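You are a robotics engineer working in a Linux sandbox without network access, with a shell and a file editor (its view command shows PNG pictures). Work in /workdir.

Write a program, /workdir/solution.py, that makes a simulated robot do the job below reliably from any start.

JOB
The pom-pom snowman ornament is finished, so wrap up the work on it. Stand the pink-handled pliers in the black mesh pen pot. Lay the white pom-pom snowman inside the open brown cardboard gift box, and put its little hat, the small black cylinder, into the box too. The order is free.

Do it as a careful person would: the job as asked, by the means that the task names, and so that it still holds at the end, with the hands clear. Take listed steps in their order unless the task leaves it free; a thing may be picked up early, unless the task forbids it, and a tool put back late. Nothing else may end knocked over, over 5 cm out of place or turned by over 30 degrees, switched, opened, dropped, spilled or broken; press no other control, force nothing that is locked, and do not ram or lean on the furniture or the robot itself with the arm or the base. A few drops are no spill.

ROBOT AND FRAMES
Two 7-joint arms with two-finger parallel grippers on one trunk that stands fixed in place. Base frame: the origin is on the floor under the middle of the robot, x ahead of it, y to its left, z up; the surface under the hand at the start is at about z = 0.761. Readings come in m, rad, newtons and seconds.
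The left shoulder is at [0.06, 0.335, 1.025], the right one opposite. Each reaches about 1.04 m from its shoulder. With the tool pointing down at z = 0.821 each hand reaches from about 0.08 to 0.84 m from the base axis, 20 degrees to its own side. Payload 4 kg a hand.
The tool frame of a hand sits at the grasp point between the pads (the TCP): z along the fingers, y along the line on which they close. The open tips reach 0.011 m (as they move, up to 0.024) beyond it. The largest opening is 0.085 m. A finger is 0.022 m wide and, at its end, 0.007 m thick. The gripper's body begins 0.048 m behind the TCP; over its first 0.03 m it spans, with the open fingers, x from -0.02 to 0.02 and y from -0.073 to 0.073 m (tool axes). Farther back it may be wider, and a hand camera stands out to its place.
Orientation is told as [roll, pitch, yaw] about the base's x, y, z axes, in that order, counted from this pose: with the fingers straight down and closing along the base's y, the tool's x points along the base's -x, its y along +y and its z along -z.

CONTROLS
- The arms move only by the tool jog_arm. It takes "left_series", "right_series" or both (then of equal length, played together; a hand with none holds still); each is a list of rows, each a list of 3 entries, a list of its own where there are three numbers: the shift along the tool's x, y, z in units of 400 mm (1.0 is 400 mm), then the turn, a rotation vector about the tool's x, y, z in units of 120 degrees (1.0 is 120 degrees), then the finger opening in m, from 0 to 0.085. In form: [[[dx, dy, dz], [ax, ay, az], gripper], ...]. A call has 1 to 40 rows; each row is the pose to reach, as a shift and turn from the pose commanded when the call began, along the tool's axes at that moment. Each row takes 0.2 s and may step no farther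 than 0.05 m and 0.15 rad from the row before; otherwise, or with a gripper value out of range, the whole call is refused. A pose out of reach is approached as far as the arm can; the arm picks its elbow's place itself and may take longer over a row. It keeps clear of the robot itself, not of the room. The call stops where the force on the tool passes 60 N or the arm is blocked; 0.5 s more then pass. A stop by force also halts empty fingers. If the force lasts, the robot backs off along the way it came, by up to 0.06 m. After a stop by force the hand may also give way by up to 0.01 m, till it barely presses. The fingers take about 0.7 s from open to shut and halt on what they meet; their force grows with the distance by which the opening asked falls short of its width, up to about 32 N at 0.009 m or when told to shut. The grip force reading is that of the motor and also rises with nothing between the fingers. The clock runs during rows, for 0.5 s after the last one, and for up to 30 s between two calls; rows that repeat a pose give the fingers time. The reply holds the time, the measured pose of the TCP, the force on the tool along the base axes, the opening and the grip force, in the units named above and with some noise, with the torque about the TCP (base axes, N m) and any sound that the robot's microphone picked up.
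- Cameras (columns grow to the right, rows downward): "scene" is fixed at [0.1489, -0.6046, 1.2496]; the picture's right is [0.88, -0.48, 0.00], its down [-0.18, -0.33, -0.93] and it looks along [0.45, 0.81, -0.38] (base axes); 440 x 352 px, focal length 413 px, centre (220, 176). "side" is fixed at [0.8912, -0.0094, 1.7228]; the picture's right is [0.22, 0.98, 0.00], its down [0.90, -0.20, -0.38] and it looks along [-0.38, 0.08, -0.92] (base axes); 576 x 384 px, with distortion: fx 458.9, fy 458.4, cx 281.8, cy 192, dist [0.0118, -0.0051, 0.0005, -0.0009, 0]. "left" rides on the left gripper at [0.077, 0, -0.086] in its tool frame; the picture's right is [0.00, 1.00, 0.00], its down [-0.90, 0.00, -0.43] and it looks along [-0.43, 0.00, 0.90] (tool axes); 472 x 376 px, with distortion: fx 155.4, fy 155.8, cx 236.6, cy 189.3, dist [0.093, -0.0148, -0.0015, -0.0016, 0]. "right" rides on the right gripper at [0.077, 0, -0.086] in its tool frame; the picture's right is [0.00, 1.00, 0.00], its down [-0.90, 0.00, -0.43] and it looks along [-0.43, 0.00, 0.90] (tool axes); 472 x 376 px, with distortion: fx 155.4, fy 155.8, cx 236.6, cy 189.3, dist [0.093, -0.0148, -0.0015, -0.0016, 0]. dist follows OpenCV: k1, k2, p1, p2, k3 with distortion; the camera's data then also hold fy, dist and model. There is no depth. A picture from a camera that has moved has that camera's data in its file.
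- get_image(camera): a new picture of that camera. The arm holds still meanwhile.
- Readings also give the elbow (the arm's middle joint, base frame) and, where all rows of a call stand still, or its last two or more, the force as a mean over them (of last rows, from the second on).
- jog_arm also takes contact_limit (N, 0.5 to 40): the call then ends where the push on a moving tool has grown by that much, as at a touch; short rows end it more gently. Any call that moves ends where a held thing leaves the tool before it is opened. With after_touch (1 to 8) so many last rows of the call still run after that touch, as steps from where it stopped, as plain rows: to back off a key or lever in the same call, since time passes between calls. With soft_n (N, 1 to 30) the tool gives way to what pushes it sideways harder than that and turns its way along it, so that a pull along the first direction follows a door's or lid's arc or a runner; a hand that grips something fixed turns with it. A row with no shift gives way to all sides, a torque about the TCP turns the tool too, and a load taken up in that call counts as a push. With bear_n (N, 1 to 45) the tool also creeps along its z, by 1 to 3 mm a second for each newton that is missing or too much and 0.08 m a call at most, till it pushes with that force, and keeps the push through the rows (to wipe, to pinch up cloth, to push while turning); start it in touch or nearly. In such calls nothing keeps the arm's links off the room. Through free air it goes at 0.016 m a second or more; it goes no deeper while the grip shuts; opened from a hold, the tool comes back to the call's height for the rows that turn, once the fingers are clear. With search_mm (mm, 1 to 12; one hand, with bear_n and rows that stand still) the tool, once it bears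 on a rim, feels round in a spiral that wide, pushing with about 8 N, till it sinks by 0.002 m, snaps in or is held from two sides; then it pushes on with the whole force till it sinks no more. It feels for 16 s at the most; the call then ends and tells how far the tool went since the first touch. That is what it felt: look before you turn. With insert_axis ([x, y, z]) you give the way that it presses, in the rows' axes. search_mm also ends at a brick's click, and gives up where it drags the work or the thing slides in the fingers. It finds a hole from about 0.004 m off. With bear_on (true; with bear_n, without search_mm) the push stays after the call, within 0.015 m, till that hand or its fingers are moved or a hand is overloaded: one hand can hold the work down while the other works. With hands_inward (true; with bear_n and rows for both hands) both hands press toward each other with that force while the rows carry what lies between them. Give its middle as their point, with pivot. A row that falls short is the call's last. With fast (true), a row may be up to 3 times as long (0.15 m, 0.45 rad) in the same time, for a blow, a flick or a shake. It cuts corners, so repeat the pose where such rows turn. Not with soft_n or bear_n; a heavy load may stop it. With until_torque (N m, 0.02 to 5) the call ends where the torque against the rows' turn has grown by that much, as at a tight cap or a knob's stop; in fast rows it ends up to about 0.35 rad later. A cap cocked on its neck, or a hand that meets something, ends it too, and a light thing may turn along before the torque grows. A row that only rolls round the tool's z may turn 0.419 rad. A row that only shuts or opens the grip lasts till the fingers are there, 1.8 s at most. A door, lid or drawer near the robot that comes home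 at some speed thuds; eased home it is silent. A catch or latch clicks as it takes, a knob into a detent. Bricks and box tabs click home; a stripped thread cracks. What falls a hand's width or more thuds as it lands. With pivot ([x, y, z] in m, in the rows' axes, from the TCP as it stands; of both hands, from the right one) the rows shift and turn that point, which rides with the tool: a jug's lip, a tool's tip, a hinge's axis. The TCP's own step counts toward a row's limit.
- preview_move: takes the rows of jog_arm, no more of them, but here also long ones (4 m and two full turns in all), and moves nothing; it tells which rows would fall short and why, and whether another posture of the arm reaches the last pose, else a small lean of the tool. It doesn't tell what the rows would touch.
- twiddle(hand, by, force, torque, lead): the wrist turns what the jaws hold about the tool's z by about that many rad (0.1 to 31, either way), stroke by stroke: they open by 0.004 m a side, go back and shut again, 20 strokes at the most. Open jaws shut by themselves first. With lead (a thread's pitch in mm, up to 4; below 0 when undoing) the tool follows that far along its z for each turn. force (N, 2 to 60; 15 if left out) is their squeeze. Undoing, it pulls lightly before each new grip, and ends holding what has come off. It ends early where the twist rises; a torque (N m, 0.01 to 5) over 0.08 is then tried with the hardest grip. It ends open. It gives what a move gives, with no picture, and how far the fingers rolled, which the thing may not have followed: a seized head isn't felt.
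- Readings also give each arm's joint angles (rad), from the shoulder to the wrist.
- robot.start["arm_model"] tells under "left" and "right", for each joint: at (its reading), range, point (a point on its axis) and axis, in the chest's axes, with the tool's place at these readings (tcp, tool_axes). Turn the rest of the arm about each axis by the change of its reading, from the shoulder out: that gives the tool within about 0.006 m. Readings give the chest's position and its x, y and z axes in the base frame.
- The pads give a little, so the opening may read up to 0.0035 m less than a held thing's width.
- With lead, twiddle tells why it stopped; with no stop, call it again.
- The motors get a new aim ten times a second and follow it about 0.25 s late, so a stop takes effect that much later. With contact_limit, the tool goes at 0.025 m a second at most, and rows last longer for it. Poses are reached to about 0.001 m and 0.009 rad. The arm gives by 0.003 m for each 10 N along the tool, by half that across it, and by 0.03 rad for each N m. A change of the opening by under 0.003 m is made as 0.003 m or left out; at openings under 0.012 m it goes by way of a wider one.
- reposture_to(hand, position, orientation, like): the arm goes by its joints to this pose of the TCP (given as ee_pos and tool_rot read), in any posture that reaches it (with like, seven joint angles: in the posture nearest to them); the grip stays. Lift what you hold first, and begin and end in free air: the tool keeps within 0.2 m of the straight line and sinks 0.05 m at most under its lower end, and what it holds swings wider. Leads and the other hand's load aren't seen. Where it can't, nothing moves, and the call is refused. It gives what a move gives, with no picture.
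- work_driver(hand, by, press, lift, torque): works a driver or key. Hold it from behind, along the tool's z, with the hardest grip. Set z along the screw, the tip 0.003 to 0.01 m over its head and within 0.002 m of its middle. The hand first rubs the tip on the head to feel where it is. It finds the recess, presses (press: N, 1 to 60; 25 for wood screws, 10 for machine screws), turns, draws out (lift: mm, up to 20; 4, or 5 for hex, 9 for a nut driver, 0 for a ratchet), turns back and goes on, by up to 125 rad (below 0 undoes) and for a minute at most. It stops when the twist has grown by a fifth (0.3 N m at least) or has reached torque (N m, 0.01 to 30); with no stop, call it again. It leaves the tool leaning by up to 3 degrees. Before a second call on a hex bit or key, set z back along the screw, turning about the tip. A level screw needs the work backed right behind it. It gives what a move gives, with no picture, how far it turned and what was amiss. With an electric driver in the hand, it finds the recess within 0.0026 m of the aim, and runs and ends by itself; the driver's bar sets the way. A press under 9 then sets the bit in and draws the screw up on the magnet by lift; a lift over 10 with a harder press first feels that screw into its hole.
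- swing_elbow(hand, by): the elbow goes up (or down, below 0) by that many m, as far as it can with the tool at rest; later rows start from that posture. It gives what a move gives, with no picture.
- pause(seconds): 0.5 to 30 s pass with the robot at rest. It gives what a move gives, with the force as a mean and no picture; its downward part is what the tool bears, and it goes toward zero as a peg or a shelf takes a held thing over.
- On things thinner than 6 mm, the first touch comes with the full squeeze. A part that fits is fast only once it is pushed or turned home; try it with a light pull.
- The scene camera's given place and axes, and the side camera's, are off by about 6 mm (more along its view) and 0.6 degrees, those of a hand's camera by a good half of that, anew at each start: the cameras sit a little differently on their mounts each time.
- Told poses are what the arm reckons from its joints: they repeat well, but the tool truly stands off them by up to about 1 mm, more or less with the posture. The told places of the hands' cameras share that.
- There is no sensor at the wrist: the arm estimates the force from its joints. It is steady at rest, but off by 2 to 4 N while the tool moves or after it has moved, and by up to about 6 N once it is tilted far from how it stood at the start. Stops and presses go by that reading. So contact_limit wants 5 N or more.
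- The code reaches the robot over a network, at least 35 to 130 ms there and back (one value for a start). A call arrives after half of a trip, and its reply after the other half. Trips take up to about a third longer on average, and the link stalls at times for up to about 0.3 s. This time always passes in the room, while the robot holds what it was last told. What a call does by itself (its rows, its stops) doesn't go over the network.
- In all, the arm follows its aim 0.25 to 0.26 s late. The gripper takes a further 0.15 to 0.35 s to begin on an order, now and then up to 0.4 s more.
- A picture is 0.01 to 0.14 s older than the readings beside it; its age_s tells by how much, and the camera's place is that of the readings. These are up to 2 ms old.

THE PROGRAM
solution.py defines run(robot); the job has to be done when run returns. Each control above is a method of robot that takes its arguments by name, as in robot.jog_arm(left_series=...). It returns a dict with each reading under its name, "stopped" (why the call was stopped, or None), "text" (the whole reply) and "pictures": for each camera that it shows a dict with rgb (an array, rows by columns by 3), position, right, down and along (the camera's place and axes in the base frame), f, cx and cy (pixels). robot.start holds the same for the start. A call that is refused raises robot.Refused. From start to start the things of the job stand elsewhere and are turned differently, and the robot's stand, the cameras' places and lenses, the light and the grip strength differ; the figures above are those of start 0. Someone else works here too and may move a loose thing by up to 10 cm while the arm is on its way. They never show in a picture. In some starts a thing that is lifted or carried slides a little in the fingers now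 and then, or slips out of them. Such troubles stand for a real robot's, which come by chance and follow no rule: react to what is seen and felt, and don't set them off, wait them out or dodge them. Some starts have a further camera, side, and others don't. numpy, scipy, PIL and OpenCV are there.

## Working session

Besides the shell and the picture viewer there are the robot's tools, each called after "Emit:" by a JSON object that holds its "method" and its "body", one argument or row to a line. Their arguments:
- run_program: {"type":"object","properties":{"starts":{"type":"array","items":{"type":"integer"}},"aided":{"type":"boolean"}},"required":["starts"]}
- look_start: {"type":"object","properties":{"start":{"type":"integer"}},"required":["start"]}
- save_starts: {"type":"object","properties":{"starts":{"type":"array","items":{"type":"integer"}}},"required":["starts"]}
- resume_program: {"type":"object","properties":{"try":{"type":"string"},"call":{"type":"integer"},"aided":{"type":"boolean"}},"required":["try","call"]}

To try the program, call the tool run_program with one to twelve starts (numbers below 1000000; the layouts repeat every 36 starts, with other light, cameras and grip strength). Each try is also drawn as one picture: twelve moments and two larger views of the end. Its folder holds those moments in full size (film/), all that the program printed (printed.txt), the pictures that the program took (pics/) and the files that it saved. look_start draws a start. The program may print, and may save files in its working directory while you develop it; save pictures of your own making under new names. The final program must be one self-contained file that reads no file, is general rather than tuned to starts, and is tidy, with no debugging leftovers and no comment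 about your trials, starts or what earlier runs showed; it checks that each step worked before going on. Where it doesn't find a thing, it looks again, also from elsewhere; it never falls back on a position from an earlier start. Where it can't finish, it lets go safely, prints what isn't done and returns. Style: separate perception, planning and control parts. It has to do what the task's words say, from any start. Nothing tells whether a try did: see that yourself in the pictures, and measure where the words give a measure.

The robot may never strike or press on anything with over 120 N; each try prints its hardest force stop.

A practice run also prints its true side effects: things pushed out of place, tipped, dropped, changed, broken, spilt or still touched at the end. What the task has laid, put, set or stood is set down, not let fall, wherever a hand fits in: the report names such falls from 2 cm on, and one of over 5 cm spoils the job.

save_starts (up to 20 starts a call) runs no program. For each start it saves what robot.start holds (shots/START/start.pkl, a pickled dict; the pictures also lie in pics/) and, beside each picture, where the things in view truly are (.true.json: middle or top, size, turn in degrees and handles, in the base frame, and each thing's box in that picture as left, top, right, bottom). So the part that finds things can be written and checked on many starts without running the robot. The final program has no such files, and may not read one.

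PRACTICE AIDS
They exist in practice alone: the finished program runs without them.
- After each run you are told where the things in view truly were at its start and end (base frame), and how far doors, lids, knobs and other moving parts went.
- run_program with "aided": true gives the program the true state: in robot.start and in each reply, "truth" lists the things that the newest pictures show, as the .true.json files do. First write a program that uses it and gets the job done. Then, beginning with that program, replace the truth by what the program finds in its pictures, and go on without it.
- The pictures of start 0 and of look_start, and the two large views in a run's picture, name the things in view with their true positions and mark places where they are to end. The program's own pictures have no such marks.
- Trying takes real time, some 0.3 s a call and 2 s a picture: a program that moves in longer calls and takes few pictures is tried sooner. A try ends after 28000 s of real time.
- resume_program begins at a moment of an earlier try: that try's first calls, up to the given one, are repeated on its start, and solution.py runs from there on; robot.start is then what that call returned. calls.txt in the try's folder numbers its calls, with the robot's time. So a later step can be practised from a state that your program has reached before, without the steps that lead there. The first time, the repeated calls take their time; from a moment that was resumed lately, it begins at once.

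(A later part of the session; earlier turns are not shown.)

```bash
cd /workdir; mkdir -p dev view; cat > dev/common.py <<'E'
import pickle, json, glob, os, numpy as np, cv2
def load(s):
    return pickle.load(open(f'/workdir/shots/{s}/start.pkl','rb'))
def truth(s):
    out={}
    for f in glob.glob(f'/workdir/shots/{s}/pics/*.true.json'):
        for t in json.load(open(f))['things']:
            n=t['name']
            if n=='gift box' and 'top' in t: n='box floor'
            if n=='pipe cleaner': n=n+str(t['centre'])
            out.setdefault(n,t)
    return out
def save(name,rgb):
    cv2.imwrite('/workdir/view/'+name,np.ascontiguousarray(rgb[...,::-1]))
def tile(ims,cols):
    h=max(i.shape[0] for i in ims); w=max(i.shape[1] for i in ims)
    rows=(len(ims)+cols-1)//cols
    out=np.zeros((rows*h,cols*w,3),np.uint8)
    for k,i in enumerate(ims):
        out[(k//cols)*h:(k//cols)*h+i.shape[0],(k%cols)*w:(k%cols)*w+i.shape[1]]=i
    return out
def label(im,t):
    im=np.ascontiguousarray(im).copy(); cv2.putText(im,str(t),(4,16),0,0.55,(255,255,0),1,cv2.LINE_AA); return im
E
cd dev; python3 -c "
from common import *
for s in range(20):
    d=load(s);t=truth(s)
    print(s,list(d['pictures']),d['left_ee_pos'],d['right_ee_pos'],d['left_tool_rot'],d['right_tool_rot'],d['chest position'])
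    for n in ['cutting pliers','pliers handle','pen pot','pom-pom snowman','gift box','toy hat crown','glue gun']:
        if n in t: print('    ',n,{k:v for k,v in t[n].items() if k not in('name','box','moves','axis','shut_open')})
        else: print('    ',n,'MISSING')
"
```

```text
0 ['scene', 'right', 'left', 'side'] [0.436, 0.1473, 1.1378] [0.4243, -0.1767, 1.0983] [0.0, 0.0, 0.0] [0.0, 0.0, 0.0] [-0.0001, 0.0002, 1.0247]
     cutting pliers {'centre': [0.525, 0.028, 0.766], 'size': [0.157, 0.04, 0.013], 'yaw': -154.0, 'tilt': 0, 'foot_top_z': [0.759, 0.773]}
     pliers handle {'centre': [0.515, 0.046, 0.766], 'handles': [[0.54, 0.07, 0.766]], 'pivot': [0.473, 0.013, 0.766], 'now': -0.0}
     pen pot {'centre': [0.819, 0.206, 0.81], 'size': [0.08, 0.08, 0.098], 'yaw': 174.0, 'tilt': 0, 'foot_top_z': [0.761, 0.859]}
     pom-pom snowman {'centre': [0.635, -0.128, 0.784], 'corners': [[0.681, -0.13, 0.783], [0.665, -0.094, 0.769], [0.592, -0.134, 0.786], [0.621, -0.163, 0.778]], 'top_z': 0.813}
     gift box {'centre': [0.69, -0.01, 0.796], 'size': [0.125, 0.085, 0.07], 'yaw': 0.0, 'tilt': 0, 'foot_top_z': [0.761, 0.831]}
     toy hat crown {'centre': [0.489, -0.158, 0.772], 'size': [0.025, 0.025, 0.022], 'yaw': -150.0, 'tilt': 0, 'foot_top_z': [0.761, 0.783]}
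     glue gun {'centre': [0.656, -0.208, 0.81], 'size': [0.143, 0.026, 0.098], 'yaw': 48.0, 'tilt': 0, 'foot_top_z': [0.761, 0.859]}
1 ['scene', 'right', 'left', 'side'] [0.4184, 0.1905, 1.0812] [0.4029, -0.2215, 1.1164] [0.0, 0.001, 0.0] [0.0, -0.002, 0.0] [-0.0001, -0.0001, 1.0247]
     cutting pliers {'centre': [0.709, 0.069, 0.772], 'size': [0.157, 0.04, 0.013], 'yaw': 104.0, 'tilt': 7, 'foot_top_z': [0.758, 0.786]}
     pliers handle MISSING
     pen pot {'centre': [0.827, 0.229, 0.81], 'size': [0.08, 0.08, 0.098], 'yaw': -123.0, 'tilt': 0, 'foot_top_z': [0.761, 0.859]}
     pom-pom snowman {'centre': [0.685, -0.178, 0.784], 'corners': [[0.73, -0.18, 0.783], [0.715, -0.144, 0.769], [0.642, -0.184, 0.786], [0.671, -0.213, 0.778]], 'top_z': 0.813}
     gift box {'centre': [0.747, -0.073, 0.796], 'size': [0.125, 0.085, 0.07], 'yaw': 179.0, 'tilt': 0, 'foot_top_z': [0.761, 0.831]}
     toy hat crown {'centre': [0.587, -0.232, 0.772], 'size': [0.025, 0.025, 0.022], 'yaw': 117.0, 'tilt': 0, 'foot_top_z': [0.761, 0.783]}
     glue gun MISSING
2 ['scene', 'right', 'left', 'side'] [0.4471, 0.1072, 1.0869] [0.3891, -0.2454, 1.1408] [0.0, 0.0, 0.0] [0.001, -0.002, 0.0] [0.0001, 0.0001, 1.0248]
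     cutting pliers {'centre': [0.552, 0.017, 0.766], 'size': [0.157, 0.04, 0.013], 'yaw': 78.0, 'tilt': 0, 'foot_top_z': [0.759, 0.773]}
     pliers handle {'centre': [0.573, 0.014, 0.766], 'handles': [[0.577, -0.021, 0.766]], 'pivot': [0.572, 0.067, 0.766], 'now': -0.0}
     pen pot {'centre': [0.951, 0.045, 0.81], 'size': [0.08, 0.08, 0.098], 'yaw': 66.0, 'tilt': 0, 'foot_top_z': [0.761, 0.859]}
     pom-pom snowman {'centre': [0.606, -0.151, 0.784], 'corners': [[0.637, -0.184, 0.783], [0.652, -0.147, 0.769], [0.571, -0.125, 0.786], [0.571, -0.165, 0.778]], 'top_z': 0.813}
     gift box {'centre': [0.728, -0.106, 0.796], 'size': [0.125, 0.085, 0.07], 'yaw': -45.0, 'tilt': 0, 'foot_top_z': [0.761, 0.831]}
     toy hat crown {'centre': [0.467, -0.093, 0.772], 'size': [0.025, 0.025, 0.022], 'yaw': -74.0, 'tilt': 0, 'foot_top_z': [0.761, 0.783]}
     glue gun {'centre': [0.564, -0.222, 0.81], 'size': [0.143, 0.026, 0.098], 'yaw': 3.0, 'tilt': 0, 'foot_top_z': [0.761, 0.859]}
3 ['scene', 'right', 'left', 'side'] [0.4316, 0.1582, 1.1395] [0.4235, -0.1776, 1.0886] [0.0, -0.003, 0.0] [0.0, 0.002, 0.0] [0.0002, 0.0001, 1.0248]
     cutting pliers {'centre': [0.503, 0.083, 0.766], 'size': [0.157, 0.04, 0.013], 'yaw': 165.0, 'tilt': 0, 'foot_top_z': [0.759, 0.773]}
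     pliers handle {'centre': [0.508, 0.104, 0.766], 'handles': [[0.542, 0.106, 0.766]], 'pivot': [0.454, 0.106, 0.766], 'now': -0.0}
     pen pot {'centre': [0.773, 0.26, 0.81], 'size': [0.08, 0.08, 0.098], 'yaw': -16.0, 'tilt': 0, 'foot_top_z': [0.761, 0.859]}
     pom-pom snowman {'centre': [0.635, -0.128, 0.784], 'corners': [[0.681, -0.13, 0.783], [0.665, -0.094, 0.769], [0.592, -0.134, 0.786], [0.621, -0.163, 0.778]], 'top_z': 0.813}
     gift box {'centre': [0.482, -0.051, 0.796], 'size': [0.125, 0.085, 0.07], 'yaw': 128.0, 'tilt': 0, 'foot_top_z': [0.761, 0.831]}
     toy hat crown {'centre': [0.446, -0.244, 0.772], 'size': [0.025, 0.025, 0.022], 'yaw': 123.0, 'tilt': 0, 'foot_top_z': [0.761, 0.783]}
     glue gun {'centre': [0.656, -0.208, 0.81], 'size': [0.143, 0.026, 0.098], 'yaw': 48.0, 'tilt': 0, 'foot_top_z': [0.761, 0.859]}
4 ['scene', 'right', 'left', 'side'] [0.4335, 0.1528, 1.1466] [0.3774, -0.2631, 1.1748] [0.0, 0.0, 0.0] [0.002, 0.002, 0.0] [0.0001, 0.0001, 1.0249]
     cutting pliers {'centre': [0.466, 0.049, 0.766], 'size': [0.157, 0.04, 0.013], 'yaw': 48.0, 'tilt': 0, 'foot_top_z': [0.759, 0.773]}
     pliers handle {'centre': [0.483, 0.035, 0.766], 'handles': [[0.469, 0.004, 0.766]], 'pivot': [0.509, 0.082, 0.766], 'now': -0.0}
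     pen pot {'centre': [0.907, -0.043, 0.81], 'size': [0.08, 0.08, 0.098], 'yaw': 147.0, 'tilt': 0, 'foot_top_z': [0.761, 0.859]}
     pom-pom snowman {'centre': [0.536, -0.151, 0.784], 'corners': [[0.566, -0.184, 0.783], [0.581, -0.148, 0.769], [0.501, -0.125, 0.786], [0.5, -0.165, 0.778]], 'top_z': 0.813}
     gift box {'centre': [0.621, -0.109, 0.797], 'size': [0.125, 0.085, 0.07], 'yaw': 133.0, 'tilt': 1, 'foot_top_z': [0.761, 0.832]}
     toy hat crown {'centre': [0.458, -0.091, 0.772], 'size': [0.025, 0.025, 0.022], 'yaw': -142.0, 'tilt': 0, 'foot_top_z': [0.761, 0.783]}
     glue gun {'centre': [0.494, -0.223, 0.81], 'size': [0.143, 0.026, 0.098], 'yaw': 3.0, 'tilt': 0, 'foot_top_z': [0.761, 0.859]}
5 ['scene', 'right', 'left', 'side'] [0.4293, 0.1622, 1.1121] [0.4718, -0.2701, 1.0823] [0.002, 0.0, -0.002] [0.0, -0.002, 0.0] [0.0001, 0.0, 1.025]
     cutting pliers {'centre': [0.643, 0.099, 0.766], 'size': [0.157, 0.04, 0.013], 'yaw': -23.0, 'tilt': 0, 'foot_top_z': [0.759, 0.773]}
     pliers handle {'centre': [0.636, 0.079, 0.766], 'handles': [[0.602, 0.082, 0.766]], 'pivot': [0.689, 0.069, 0.766], 'now': -0.0}
     pen pot {'centre': [0.951, 0.065, 0.81], 'size': [0.08, 0.08, 0.098], 'yaw': 23.0, 'tilt': 0, 'foot_top_z': [0.761, 0.859]}
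     pom-pom snowman {'centre': [0.606, -0.151, 0.784], 'corners': [[0.637, -0.184, 0.783], [0.652, -0.147, 0.769], [0.571, -0.125, 0.786], [0.571, -0.165, 0.778]], 'top_z': 0.813}
     gift box {'centre': [0.728, -0.106, 0.796], 'size': [0.125, 0.085, 0.07], 'yaw': -45.0, 'tilt': 0, 'foot_top_z': [0.761, 0.831]}
     toy hat crown {'centre': [0.632, -0.049, 0.773], 'size': [0.025, 0.025, 0.022], 'yaw': 50.0, 'tilt': 5, 'foot_top_z': [0.761, 0.785]}
     glue gun {'centre': [0.564, -0.222, 0.81], 'size': [0.143, 0.026, 0.098], 'yaw': 3.0, 'tilt': 0, 'foot_top_z': [0.761, 0.859]}
6 ['scene', 'right', 'left', 'side'] [0.4011, 0.2247, 1.1667] [0.4435, -0.1204, 1.0738] [0.0, 0.0, 0.0] [0.0, 0.0, 0.0] [0.0, 0.0001, 1.0247]
     cutting pliers {'centre': [0.591, 0.196, 0.766], 'size': [0.157, 0.04, 0.013], 'yaw': 48.0, 'tilt': 0, 'foot_top_z': [0.759, 0.773]}
     pliers handle MISSING
     pen pot {'centre': [0.943, 0.1, 0.81], 'size': [0.08, 0.08, 0.098], 'yaw': 162.0, 'tilt': 0, 'foot_top_z': [0.761, 0.859]}
     pom-pom snowman {'centre': [0.606, -0.08, 0.784], 'corners': [[0.637, -0.113, 0.783], [0.652, -0.077, 0.769], [0.571, -0.054, 0.786], [0.571, -0.095, 0.778]], 'top_z': 0.813}
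     gift box {'centre': [0.731, -0.052, 0.796], 'size': [0.125, 0.085, 0.07], 'yaw': -23.0, 'tilt': 0, 'foot_top_z': [0.761, 0.831]}
     toy hat crown {'centre': [0.512, 0.119, 0.772], 'size': [0.025, 0.025, 0.022], 'yaw': 135.0, 'tilt': 0, 'foot_top_z': [0.761, 0.783]}
     glue gun {'centre': [0.564, -0.152, 0.81], 'size': [0.143, 0.026, 0.098], 'yaw': 3.0, 'tilt': 0, 'foot_top_z': [0.761, 0.859]}
7 ['scene', 'right', 'left', 'side'] [0.4148, 0.1971, 1.0748] [0.4114, -0.2053, 1.1151] [-0.002, 0.0, 0.0] [0.002, -0.002, 0.0] [-0.0001, 0.0, 1.0249]
     cutting pliers {'centre': [0.517, 0.062, 0.766], 'size': [0.157, 0.04, 0.013], 'yaw': 134.0, 'tilt': 0, 'foot_top_z': [0.759, 0.773]}
     pliers handle {'centre': [0.531, 0.078, 0.766], 'handles': [[0.562, 0.062, 0.766]], 'pivot': [0.486, 0.107, 0.766], 'now': -0.0}
     pen pot {'centre': [0.814, 0.272, 0.81], 'size': [0.08, 0.08, 0.098], 'yaw': -177.0, 'tilt': 0, 'foot_top_z': [0.761, 0.859]}
     pom-pom snowman {'centre': [0.635, -0.128, 0.784], 'corners': [[0.681, -0.13, 0.783], [0.665, -0.094, 0.769], [0.592, -0.134, 0.786], [0.621, -0.163, 0.778]], 'top_z': 0.813}
     gift box {'centre': [0.713, -0.006, 0.796], 'size': [0.125, 0.085, 0.07], 'yaw': 164.0, 'tilt': 0, 'foot_top_z': [0.761, 0.831]}
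     toy hat crown {'centre': [0.41, -0.237, 0.772], 'size': [0.025, 0.025, 0.022], 'yaw': -100.0, 'tilt': 0, 'foot_top_z': [0.761, 0.783]}
     glue gun MISSING
8 ['scene', 'right', 'left', 'side'] [0.3452, 0.1495, 1.1657] [0.4269, -0.1711, 1.1304] [0.0, 0.0, 0.0] [-0.002, 0.002, 0.002] [-0.0, 0.0, 1.0248]
     cutting pliers {'centre': [0.551, 0.026, 0.766], 'size': [0.157, 0.04, 0.013], 'yaw': 173.0, 'tilt': 0, 'foot_top_z': [0.759, 0.773]}
     pliers handle {'centre': [0.552, 0.048, 0.766], 'handles': [[0.586, 0.054, 0.766]], 'pivot': [0.499, 0.042, 0.766], 'now': -0.0}
     pen pot {'centre': [0.82, 0.181, 0.81], 'size': [0.08, 0.08, 0.098], 'yaw': -53.0, 'tilt': 0, 'foot_top_z': [0.761, 0.859]}
     pom-pom snowman {'centre': [0.685, -0.178, 0.784], 'corners': [[0.73, -0.18, 0.783], [0.715, -0.144, 0.769], [0.642, -0.184, 0.786], [0.671, -0.213, 0.778]], 'top_z': 0.813}
     gift box {'centre': [0.74, -0.06, 0.796], 'size': [0.125, 0.085, 0.07], 'yaw': 0.0, 'tilt': 0, 'foot_top_z': [0.761, 0.831]}
     toy hat crown {'centre': [0.529, -0.115, 0.772], 'size': [0.025, 0.025, 0.022], 'yaw': 150.0, 'tilt': 0, 'foot_top_z': [0.761, 0.783]}
     glue gun {'centre': [0.706, -0.258, 0.81], 'size': [0.143, 0.026, 0.098], 'yaw': 48.0, 'tilt': 0, 'foot_top_z': [0.761, 0.859]}
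9 ['scene', 'right', 'left', 'side'] [0.4376, 0.1411, 1.0947] [0.4782, -0.2589, 1.0752] [0.0, 0.0, 0.002] [0.0, 0.0, -0.002] [0.0, 0.0001, 1.0247]
     cutting pliers {'centre': [0.567, 0.106, 0.766], 'size': [0.157, 0.04, 0.013], 'yaw': 130.0, 'tilt': 0, 'foot_top_z': [0.759, 0.773]}
     pliers handle {'centre': [0.582, 0.121, 0.766], 'handles': [[0.611, 0.103, 0.766]], 'pivot': [0.539, 0.154, 0.766], 'now': -0.0}
     pen pot {'centre': [0.868, 0.011, 0.81], 'size': [0.08, 0.08, 0.098], 'yaw': 138.0, 'tilt': 0, 'foot_top_z': [0.761, 0.859]}
     pom-pom snowman {'centre': [0.536, -0.151, 0.784], 'corners': [[0.566, -0.184, 0.783], [0.581, -0.147, 0.769], [0.501, -0.125, 0.786], [0.5, -0.165, 0.778]], 'top_z': 0.813}
     gift box {'centre': [0.684, -0.117, 0.796], 'size': [0.125, 0.085, 0.07], 'yaw': -42.0, 'tilt': 0, 'foot_top_z': [0.761, 0.831]}
     toy hat crown {'centre': [0.346, -0.026, 0.772], 'size': [0.025, 0.025, 0.022], 'yaw': -63.0, 'tilt': 0, 'foot_top_z': [0.761, 0.783]}
     glue gun {'centre': [0.494, -0.222, 0.81], 'size': [0.143, 0.026, 0.098], 'yaw': 3.0, 'tilt': 0, 'foot_top_z': [0.761, 0.859]}
10 ['scene', 'right', 'left', 'side'] [0.3409, 0.1593, 1.1705] [0.4278, -0.1678, 1.1108] [0.002, -0.002, 0.0] [0.0, -0.004, 0.003] [0.0001, 0.0001, 1.0247]
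     cutting pliers {'centre': [0.674, 0.15, 0.766], 'size': [0.157, 0.04, 0.013], 'yaw': -66.0, 'tilt': 0, 'foot_top_z': [0.759, 0.773]}
     pliers handle MISSING
     pen pot {'centre': [0.995, 0.014, 0.81], 'size': [0.08, 0.08, 0.098], 'yaw': -38.0, 'tilt': 0, 'foot_top_z': [0.761, 0.859]}
     pom-pom snowman {'centre': [0.642, -0.115, 0.784], 'corners': [[0.672, -0.149, 0.783], [0.687, -0.112, 0.769], [0.607, -0.089, 0.786], [0.606, -0.13, 0.778]], 'top_z': 0.813}
     gift box {'centre': [0.746, -0.069, 0.796], 'size': [0.125, 0.085, 0.07], 'yaw': -69.0, 'tilt': 1, 'foot_top_z': [0.761, 0.832]}
     toy hat crown {'centre': [0.566, 0.079, 0.772], 'size': [0.025, 0.025, 0.022], 'yaw': -132.0, 'tilt': 0, 'foot_top_z': [0.761, 0.783]}
     glue gun {'centre': [0.6, -0.187, 0.81], 'size': [0.143, 0.026, 0.098], 'yaw': 3.0, 'tilt': 0, 'foot_top_z': [0.761, 0.859]}
11 ['scene', 'right', 'left', 'side'] [0.4303, 0.1616, 1.1154] [0.4603, -0.2906, 1.095] [0.0, 0.0, -0.003] [0.002, -0.004, -0.002] [0.0001, 0.0001, 1.0248]
     cutting pliers {'centre': [0.53, -0.006, 0.766], 'size': [0.157, 0.04, 0.013], 'yaw': 41.0, 'tilt': 0, 'foot_top_z': [0.759, 0.773]}
     pliers handle {'centre': [0.546, -0.022, 0.766], 'handles': [[0.528, -0.051, 0.766]], 'pivot': [0.577, 0.022, 0.766], 'now': -0.0}
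     pen pot {'centre': [0.787, 0.225, 0.81], 'size': [0.08, 0.08, 0.098], 'yaw': 64.0, 'tilt': 0, 'foot_top_z': [0.761, 0.859]}
     pom-pom snowman {'centre': [0.685, -0.178, 0.784], 'corners': [[0.73, -0.18, 0.783], [0.715, -0.144, 0.769], [0.642, -0.184, 0.786], [0.671, -0.213, 0.778]], 'top_z': 0.813}
     gift box {'centre': [0.74, -0.06, 0.796], 'size': [0.125, 0.085, 0.07], 'yaw': 0.0, 'tilt': 0, 'foot_top_z': [0.761, 0.831]}
     toy hat crown {'centre': [0.461, -0.258, 0.772], 'size': [0.025, 0.025, 0.022], 'yaw': 123.0, 'tilt': 0, 'foot_top_z': [0.761, 0.783]}
     glue gun {'centre': [0.706, -0.258, 0.81], 'size': [0.143, 0.026, 0.098], 'yaw': 48.0, 'tilt': 0, 'foot_top_z': [0.761, 0.859]}
12 ['scene', 'right', 'left', 'side'] [0.4416, 0.1271, 1.1013] [0.4249, -0.1759, 1.1407] [0.0, 0.0, 0.0] [0.0, 0.0, 0.0] [-0.0002, -0.0, 1.0248]
     cutting pliers {'centre': [0.625, 0.25, 0.766], 'size': [0.157, 0.04, 0.013], 'yaw': 46.0, 'tilt': 0, 'foot_top_z': [0.759, 0.773]}
     pliers handle {'centre': [0.641, 0.236, 0.766], 'handles': [[0.626, 0.205, 0.766]], 'pivot': [0.669, 0.282, 0.766], 'now': -0.0}
     pen pot {'centre': [0.897, -0.019, 0.81], 'size': [0.08, 0.08, 0.098], 'yaw': -139.0, 'tilt': 0, 'foot_top_z': [0.761, 0.859]}
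     pom-pom snowman {'centre': [0.536, -0.151, 0.784], 'corners': [[0.566, -0.184, 0.783], [0.581, -0.147, 0.769], [0.501, -0.125, 0.786], [0.5, -0.165, 0.778]], 'top_z': 0.813}
     gift box {'centre': [0.656, -0.136, 0.796], 'size': [0.125, 0.085, 0.07], 'yaw': 122.0, 'tilt': 0, 'foot_top_z': [0.761, 0.831]}
     toy hat crown {'centre': [0.493, -0.043, 0.772], 'size': [0.025, 0.025, 0.022], 'yaw': -158.0, 'tilt': 0, 'foot_top_z': [0.761, 0.783]}
     glue gun {'centre': [0.494, -0.222, 0.81], 'size': [0.143, 0.026, 0.098], 'yaw': 3.0, 'tilt': 0, 'foot_top_z': [0.761, 0.859]}
13 ['scene', 'right', 'left', 'side'] [0.4014, 0.5711, 1.0901] [0.4518, 0.0853, 1.0496] [0.002, 0.002, 0.004] [0.0, -0.004, -0.002] [0.0001, 0.0, 1.0249]
     cutting pliers {'centre': [0.399, 0.563, 0.766], 'size': [0.157, 0.04, 0.013], 'yaw': 127.0, 'tilt': 0, 'foot_top_z': [0.759, 0.773]}
     pliers handle {'centre': [0.415, 0.578, 0.766], 'handles': [[0.443, 0.558, 0.766]], 'pivot': [0.374, 0.612, 0.766], 'now': -0.0}
     pen pot {'centre': [0.668, 0.77, 0.81], 'size': [0.08, 0.08, 0.098], 'yaw': -87.0, 'tilt': 0, 'foot_top_z': [0.761, 0.859]}
     pom-pom snowman {'centre': [0.535, 0.372, 0.784], 'corners': [[0.581, 0.37, 0.783], [0.565, 0.406, 0.769], [0.492, 0.366, 0.786], [0.521, 0.337, 0.778]], 'top_z': 0.813}
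     gift box {'centre': [0.607, 0.467, 0.796], 'size': [0.125, 0.085, 0.07], 'yaw': -4.0, 'tilt': 0, 'foot_top_z': [0.761, 0.831]}
     toy hat crown {'centre': [0.464, 0.458, 0.772], 'size': [0.025, 0.025, 0.022], 'yaw': 93.0, 'tilt': 0, 'foot_top_z': [0.761, 0.783]}
     glue gun {'centre': [0.556, 0.292, 0.81], 'size': [0.143, 0.026, 0.098], 'yaw': 48.0, 'tilt': 0, 'foot_top_z': [0.761, 0.859]}
14 ['scene', 'right', 'left', 'side'] [0.4243, 0.1783, 1.1309] [0.4209, -0.1851, 1.1371] [0.002, 0.002, 0.002] [0.0, 0.0, 0.0] [-0.0, 0.0, 1.0249]
     cutting pliers {'centre': [0.733, 0.067, 0.767], 'size': [0.157, 0.04, 0.013], 'yaw': -5.0, 'tilt': 9, 'foot_top_z': [0.755, 0.779]}
     pliers handle MISSING
     pen pot {'centre': [0.814, 0.214, 0.81], 'size': [0.08, 0.08, 0.098], 'yaw': -150.0, 'tilt': 0, 'foot_top_z': [0.761, 0.859]}
     pom-pom snowman {'centre': [0.685, -0.178, 0.784], 'corners': [[0.731, -0.18, 0.783], [0.715, -0.144, 0.769], [0.642, -0.184, 0.786], [0.671, -0.213, 0.778]], 'top_z': 0.813}
     gift box {'centre': [0.724, -0.073, 0.797], 'size': [0.125, 0.085, 0.07], 'yaw': 30.0, 'tilt': 2, 'foot_top_z': [0.761, 0.834]}
     toy hat crown {'centre': [0.56, -0.155, 0.772], 'size': [0.025, 0.025, 0.022], 'yaw': -44.0, 'tilt': 0, 'foot_top_z': [0.761, 0.783]}
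     glue gun {'centre': [0.706, -0.258, 0.81], 'size': [0.143, 0.026, 0.098], 'yaw': 48.0, 'tilt': 0, 'foot_top_z': [0.761, 0.859]}
15 ['scene', 'right', 'left', 'side'] [0.4174, 0.193, 1.1354] [0.3414, -0.1562, 1.175] [-0.002, -0.002, 0.0] [0.002, 0.0, 0.002] [-0.0, -0.0001, 1.0249]
     cutting pliers {'centre': [0.605, 0.14, 0.766], 'size': [0.157, 0.04, 0.013], 'yaw': 122.0, 'tilt': 0, 'foot_top_z': [0.759, 0.773]}
     pliers handle {'centre': [0.623, 0.152, 0.766], 'handles': [[0.649, 0.13, 0.766]], 'pivot': [0.585, 0.19, 0.766], 'now': -0.0}
     pen pot {'centre': [0.882, 0.05, 0.81], 'size': [0.08, 0.08, 0.098], 'yaw': 12.0, 'tilt': 0, 'foot_top_z': [0.761, 0.859]}
     pom-pom snowman {'centre': [0.571, -0.115, 0.784], 'corners': [[0.601, -0.149, 0.783], [0.616, -0.112, 0.769], [0.536, -0.089, 0.786], [0.536, -0.13, 0.778]], 'top_z': 0.813}
     gift box {'centre': [0.693, -0.071, 0.796], 'size': [0.125, 0.085, 0.07], 'yaw': -45.0, 'tilt': 0, 'foot_top_z': [0.761, 0.831]}
     toy hat crown {'centre': [0.469, -0.039, 0.772], 'size': [0.025, 0.025, 0.022], 'yaw': -38.0, 'tilt': 0, 'foot_top_z': [0.761, 0.783]}
     glue gun {'centre': [0.529, -0.187, 0.81], 'size': [0.143, 0.026, 0.098], 'yaw': 3.0, 'tilt': 0, 'foot_top_z': [0.761, 0.859]}
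16 ['scene', 'right', 'left', 'side'] [0.4522, 0.0834, 1.0935] [0.4451, -0.3129, 1.0773] [0.0, 0.0, 0.0] [-0.002, 0.0, 0.0] [0.0, 0.0001, 1.0247]
     cutting pliers {'centre': [0.699, -0.002, 0.766], 'size': [0.157, 0.04, 0.013], 'yaw': -90.0, 'tilt': 0, 'foot_top_z': [0.759, 0.773]}
     pliers handle {'centre': [0.677, -0.004, 0.766], 'handles': [[0.667, 0.029, 0.766]], 'pivot': [0.689, -0.056, 0.766], 'now': -0.0}
     pen pot {'centre': [0.924, -0.027, 0.81], 'size': [0.08, 0.08, 0.098], 'yaw': 35.0, 'tilt': 0, 'foot_top_z': [0.761, 0.859]}
     pom-pom snowman {'centre': [0.571, -0.115, 0.784], 'corners': [[0.601, -0.149, 0.783], [0.616, -0.112, 0.769], [0.536, -0.089, 0.786], [0.536, -0.13, 0.778]], 'top_z': 0.813}
     gift box {'centre': [0.709, -0.263, 0.796], 'size': [0.125, 0.085, 0.07], 'yaw': 119.0, 'tilt': 0, 'foot_top_z': [0.761, 0.831]}
     toy hat crown {'centre': [0.361, -0.074, 0.772], 'size': [0.025, 0.025, 0.022], 'yaw': -119.0, 'tilt': 0, 'foot_top_z': [0.761, 0.783]}
     glue gun {'centre': [0.529, -0.187, 0.81], 'size': [0.143, 0.026, 0.098], 'yaw': 3.0, 'tilt': 0, 'foot_top_z': [0.761, 0.859]}
17 ['scene', 'right', 'left', 'side'] [0.4395, 0.134, 1.1244] [0.4203, -0.187, 1.0888] [-0.002, 0.002, 0.0] [0.0, 0.0, -0.002] [0.0, 0.0, 1.0248]
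     cutting pliers {'centre': [0.653, 0.149, 0.766], 'size': [0.157, 0.04, 0.013], 'yaw': 98.0, 'tilt': 0, 'foot_top_z': [0.759, 0.773]}
     pliers handle {'centre': [0.674, 0.154, 0.766], 'handles': [[0.689, 0.123, 0.766]], 'pivot': [0.655, 0.204, 0.766], 'now': -0.0}
     pen pot {'centre': [0.954, -0.009, 0.81], 'size': [0.08, 0.08, 0.098], 'yaw': -22.0, 'tilt': 0, 'foot_top_z': [0.761, 0.859]}
     pom-pom snowman {'centre': [0.606, -0.08, 0.784], 'corners': [[0.637, -0.113, 0.783], [0.652, -0.077, 0.769], [0.571, -0.054, 0.786], [0.571, -0.094, 0.778]], 'top_z': 0.813}
     gift box {'centre': [0.728, -0.035, 0.796], 'size': [0.125, 0.085, 0.07], 'yaw': -45.0, 'tilt': 0, 'foot_top_z': [0.761, 0.831]}
     toy hat crown {'centre': [0.484, -0.088, 0.772], 'size': [0.025, 0.025, 0.022], 'yaw': 132.0, 'tilt': 0, 'foot_top_z': [0.761, 0.783]}
     glue gun {'centre': [0.564, -0.152, 0.81], 'size': [0.143, 0.026, 0.098], 'yaw': 3.0, 'tilt': 0, 'foot_top_z': [0.761, 0.859]}
18 ['scene', 'right', 'left', 'side'] [0.3293, 0.549, 1.1071] [0.4227, -0.1813, 1.1275] [0.0, 0.0, 0.0] [0.0, 0.002, 0.0] [0.0, -0.0001, 1.025]
     cutting pliers {'centre': [0.775, 0.248, 0.766], 'size': [0.157, 0.04, 0.013], 'yaw': -140.0, 'tilt': 0, 'foot_top_z': [0.759, 0.773]}
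     pliers handle MISSING
     pen pot {'centre': [0.998, -0.049, 0.81], 'size': [0.08, 0.08, 0.098], 'yaw': 96.0, 'tilt': 0, 'foot_top_z': [0.761, 0.859]}
     pom-pom snowman {'centre': [0.642, -0.186, 0.784], 'corners': [[0.672, -0.219, 0.783], [0.687, -0.183, 0.769], [0.607, -0.16, 0.786], [0.606, -0.201, 0.778]], 'top_z': 0.813}
     gift box {'centre': [0.732, -0.147, 0.797], 'size': [0.125, 0.085, 0.07], 'yaw': 154.0, 'tilt': 1, 'foot_top_z': [0.761, 0.834]}
     toy hat crown {'centre': [0.53, -0.079, 0.772], 'size': [0.025, 0.025, 0.022], 'yaw': -112.0, 'tilt': 0, 'foot_top_z': [0.761, 0.783]}
     glue gun {'centre': [0.6, -0.258, 0.81], 'size': [0.143, 0.026, 0.098], 'yaw': 3.0, 'tilt': 0, 'foot_top_z': [0.761, 0.859]}
19 ['scene', 'right', 'left', 'side'] [0.3992, 0.228, 1.117] [0.3603, -0.1086, 1.1646] [0.0, 0.0, 0.0] [0.0, 0.0, 0.0] [0.0, 0.0, 1.0247]
     cutting pliers {'centre': [0.663, 0.279, 0.766], 'size': [0.157, 0.04, 0.013], 'yaw': -127.0, 'tilt': 0, 'foot_top_z': [0.759, 0.773]}
     pliers handle {'centre': [0.645, 0.291, 0.766], 'handles': [[0.657, 0.323, 0.766]], 'pivot': [0.624, 0.242, 0.766], 'now': 0.0}
     pen pot {'centre': [0.935, 0.121, 0.81], 'size': [0.08, 0.08, 0.098], 'yaw': -140.0, 'tilt': 0, 'foot_top_z': [0.761, 0.859]}
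     pom-pom snowman {'centre': [0.606, -0.08, 0.784], 'corners': [[0.637, -0.113, 0.783], [0.652, -0.077, 0.769], [0.571, -0.054, 0.786], [0.571, -0.094, 0.778]], 'top_z': 0.813}
     gift box {'centre': [0.707, -0.056, 0.796], 'size': [0.125, 0.085, 0.07], 'yaw': 127.0, 'tilt': 0, 'foot_top_z': [0.761, 0.831]}
     toy hat crown {'centre': [0.439, 0.049, 0.772], 'size': [0.025, 0.025, 0.022], 'yaw': 3.0, 'tilt': 0, 'foot_top_z': [0.761, 0.783]}
     glue gun {'centre': [0.564, -0.152, 0.81], 'size': [0.143, 0.026, 0.098], 'yaw': 3.0, 'tilt': 0, 'foot_top_z': [0.761, 0.859]}
```

```bash
cd /workdir/dev; python3 -c "
from common import *
for s in range(36):
    d=load(s);t=truth(s)
    def g(n):
        if n not in t: return 'MISSING'
        x=t[n]; return '%.2f,%.2f'%tuple(x['centre'][:2])+(' y%4d t%d'%(x['yaw'],x['tilt']) if 'yaw' in x else '')
    print(s,len(d['pictures']),'L%.2f,%.2f'%tuple(d['left_ee_pos'][:2]),'R%.2f,%.2f'%tuple(d['right_ee_pos'][:2]),' | '.join(g(n) for n in ['cutting pliers','pen pot','pom-pom snowman','gift box','toy hat crown']))
for k in range(3):
    save(f'side{k}.png',tile([label(load(s)['pictures'].get('side',load(s)['pictures']['scene'])['rgb'],s) for s in range(k*12,k*12+12)],3))
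    save(f'scene{k}.png',tile([label(load(s)['pictures']['scene']['rgb'],s) for s in range(k*12,k*12+12)],4))
"
```

```text
0 4 L0.44,0.15 R0.42,-0.18 0.53,0.03 y-154 t0 | 0.82,0.21 y 174 t0 | 0.64,-0.13 | 0.69,-0.01 y   0 t0 | 0.49,-0.16 y-150 t0
1 4 L0.42,0.19 R0.40,-0.22 0.71,0.07 y 104 t7 | 0.83,0.23 y-123 t0 | 0.69,-0.18 | 0.75,-0.07 y 179 t0 | 0.59,-0.23 y 117 t0
2 4 L0.45,0.11 R0.39,-0.25 0.55,0.02 y  78 t0 | 0.95,0.04 y  66 t0 | 0.61,-0.15 | 0.73,-0.11 y -45 t0 | 0.47,-0.09 y -74 t0
3 4 L0.43,0.16 R0.42,-0.18 0.50,0.08 y 165 t0 | 0.77,0.26 y -16 t0 | 0.64,-0.13 | 0.48,-0.05 y 128 t0 | 0.45,-0.24 y 123 t0
4 4 L0.43,0.15 R0.38,-0.26 0.47,0.05 y  48 t0 | 0.91,-0.04 y 147 t0 | 0.54,-0.15 | 0.62,-0.11 y 133 t1 | 0.46,-0.09 y-142 t0
5 4 L0.43,0.16 R0.47,-0.27 0.64,0.10 y -23 t0 | 0.95,0.07 y  23 t0 | 0.61,-0.15 | 0.73,-0.11 y -45 t0 | 0.63,-0.05 y  50 t5
6 4 L0.40,0.22 R0.44,-0.12 0.59,0.20 y  48 t0 | 0.94,0.10 y 162 t0 | 0.61,-0.08 | 0.73,-0.05 y -23 t0 | 0.51,0.12 y 135 t0
7 4 L0.41,0.20 R0.41,-0.21 0.52,0.06 y 134 t0 | 0.81,0.27 y-177 t0 | 0.64,-0.13 | 0.71,-0.01 y 164 t0 | 0.41,-0.24 y-100 t0
8 4 L0.35,0.15 R0.43,-0.17 0.55,0.03 y 173 t0 | 0.82,0.18 y -53 t0 | 0.69,-0.18 | 0.74,-0.06 y   0 t0 | 0.53,-0.12 y 150 t0
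9 4 L0.44,0.14 R0.48,-0.26 0.57,0.11 y 130 t0 | 0.87,0.01 y 138 t0 | 0.54,-0.15 | 0.68,-0.12 y -42 t0 | 0.35,-0.03 y -63 t0
10 4 L0.34,0.16 R0.43,-0.17 0.67,0.15 y -66 t0 | 0.99,0.01 y -38 t0 | 0.64,-0.12 | 0.75,-0.07 y -69 t1 | 0.57,0.08 y-132 t0
11 4 L0.43,0.16 R0.46,-0.29 0.53,-0.01 y  41 t0 | 0.79,0.23 y  64 t0 | 0.69,-0.18 | 0.74,-0.06 y   0 t0 | 0.46,-0.26 y 123 t0
12 4 L0.44,0.13 R0.42,-0.18 0.62,0.25 y  46 t0 | 0.90,-0.02 y-139 t0 | 0.54,-0.15 | 0.66,-0.14 y 122 t0 | 0.49,-0.04 y-158 t0
13 4 L0.40,0.57 R0.45,0.09 0.40,0.56 y 127 t0 | 0.67,0.77 y -87 t0 | 0.54,0.37 | 0.61,0.47 y  -4 t0 | 0.46,0.46 y  93 t0
14 4 L0.42,0.18 R0.42,-0.19 0.73,0.07 y  -5 t9 | 0.81,0.21 y-150 t0 | 0.69,-0.18 | 0.72,-0.07 y  30 t2 | 0.56,-0.15 y -44 t0
15 4 L0.42,0.19 R0.34,-0.16 0.60,0.14 y 122 t0 | 0.88,0.05 y  12 t0 | 0.57,-0.12 | 0.69,-0.07 y -45 t0 | 0.47,-0.04 y -38 t0
16 4 L0.45,0.08 R0.45,-0.31 0.70,-0.00 y -90 t0 | 0.92,-0.03 y  35 t0 | 0.57,-0.12 | 0.71,-0.26 y 119 t0 | 0.36,-0.07 y-119 t0
17 4 L0.44,0.13 R0.42,-0.19 0.65,0.15 y  98 t0 | 0.95,-0.01 y -22 t0 | 0.61,-0.08 | 0.73,-0.04 y -45 t0 | 0.48,-0.09 y 132 t0
18 4 L0.33,0.55 R0.42,-0.18 0.78,0.25 y-140 t0 | 1.00,-0.05 y  96 t0 | 0.64,-0.19 | 0.73,-0.15 y 154 t1 | 0.53,-0.08 y-112 t0
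19 4 L0.40,0.23 R0.36,-0.11 0.66,0.28 y-127 t0 | 0.94,0.12 y-140 t0 | 0.61,-0.08 | 0.71,-0.06 y 127 t0 | 0.44,0.05 y   3 t0
20 4 L0.42,0.19 R0.47,-0.28 0.56,0.10 y -35 t0 | 0.89,-0.02 y-122 t0 | 0.54,-0.15 | 0.66,-0.11 y -45 t0 | 0.59,-0.03 y  -7 t14
21 4 L0.36,0.41 R0.38,0.03 0.45,0.57 y -12 t0 | 0.71,0.76 y -12 t0 | 0.54,0.37 | 0.73,0.34 y -59 t0 | 0.45,0.35 y-150 t0
22 4 L0.45,0.60 R0.39,-0.24 0.82,0.10 y  -8 t3 | 0.94,0.02 y  92 t0 | 0.57,-0.12 | 0.70,-0.29 y-167 t0 | 0.42,-0.08 y-113 t0
23 4 L0.43,0.45 R0.38,0.01 0.28,0.40 y  94 t0 | 0.61,0.60 y  82 t0 | 0.48,0.22 | 0.52,0.33 y 175 t1 | 0.41,0.31 y  45 t0
24 4 L0.41,0.21 R0.42,-0.17 0.46,-0.05 y -52 t0 | 0.75,0.22 y 129 t0 | 0.58,-0.18 | 0.64,-0.06 y   0 t0 | 0.36,0.10 y -22 t0
25 4 L0.43,0.17 R0.42,-0.19 0.56,-0.05 y  50 t0 | 0.99,0.01 y -95 t0 | 0.64,-0.19 | 0.69,-0.07 y 143 t3 | 0.62,0.07 y 106 t0
26 4 L0.42,0.17 R0.39,-0.24 0.53,-0.03 y -62 t0 | 0.86,0.15 y-169 t0 | 0.69,-0.18 | 0.74,-0.06 y   0 t0 | 0.64,-0.08 y-152 t19
27 4 L0.30,0.46 R0.38,0.02 0.45,0.57 y 179 t0 | 0.75,0.72 y   6 t0 | 0.58,0.37 | 0.64,0.49 y   0 t0 | 0.47,0.21 y -32 t0
28 4 L0.43,0.16 R0.41,-0.22 0.57,0.14 y  78 t0 | 0.89,0.06 y -54 t0 | 0.57,-0.12 | 0.71,-0.09 y 143 t0 | 0.36,-0.02 y-137 t0
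29 4 L0.43,0.46 R0.37,0.04 0.30,0.35 y  91 t0 | 0.68,0.56 y-100 t0 | 0.48,0.22 | 0.54,0.34 y   0 t0 | 0.43,0.31 y  54 t0
30 4 L0.41,0.20 R0.41,-0.20 0.72,0.17 y-108 t0 | 0.83,0.18 y -12 t0 | 0.64,-0.13 | 0.69,-0.01 y   0 t0 | 0.48,-0.09 y  -4 t0
31 4 L0.36,0.11 R0.44,-0.32 0.48,-0.01 y  39 t0 | 0.92,-0.06 y-136 t0 | 0.57,-0.19 | 0.68,-0.14 y -24 t0 | 0.59,-0.03 y-142 t0
32 4 L0.54,0.04 R0.45,-0.31 0.58,0.06 y -35 t0 | 0.91,-0.15 y -33 t0 | 0.54,-0.22 | 0.66,-0.18 y -45 t0 | 0.32,-0.21 y-103 t0
33 4 L0.45,0.07 R0.46,-0.29 0.85,-0.05 y  42 t6 | 0.99,-0.13 y -11 t0 | 0.61,-0.22 | 0.73,-0.18 y -45 t0 | 0.51,-0.22 y 179 t0
34 4 L0.44,0.13 R0.40,-0.23 0.78,0.23 y-176 t0 | 0.78,0.14 y   2 t0 | 0.69,-0.18 | 0.73,-0.08 y 175 t0 | 0.52,-0.16 y  61 t0
35 4 L0.37,0.50 R0.37,0.05 0.39,0.55 y-122 t3 | 0.66,0.78 y-162 t0 | 0.48,0.37 | 0.56,0.49 y-162 t0 | 0.36,0.32 y 122 t0
```

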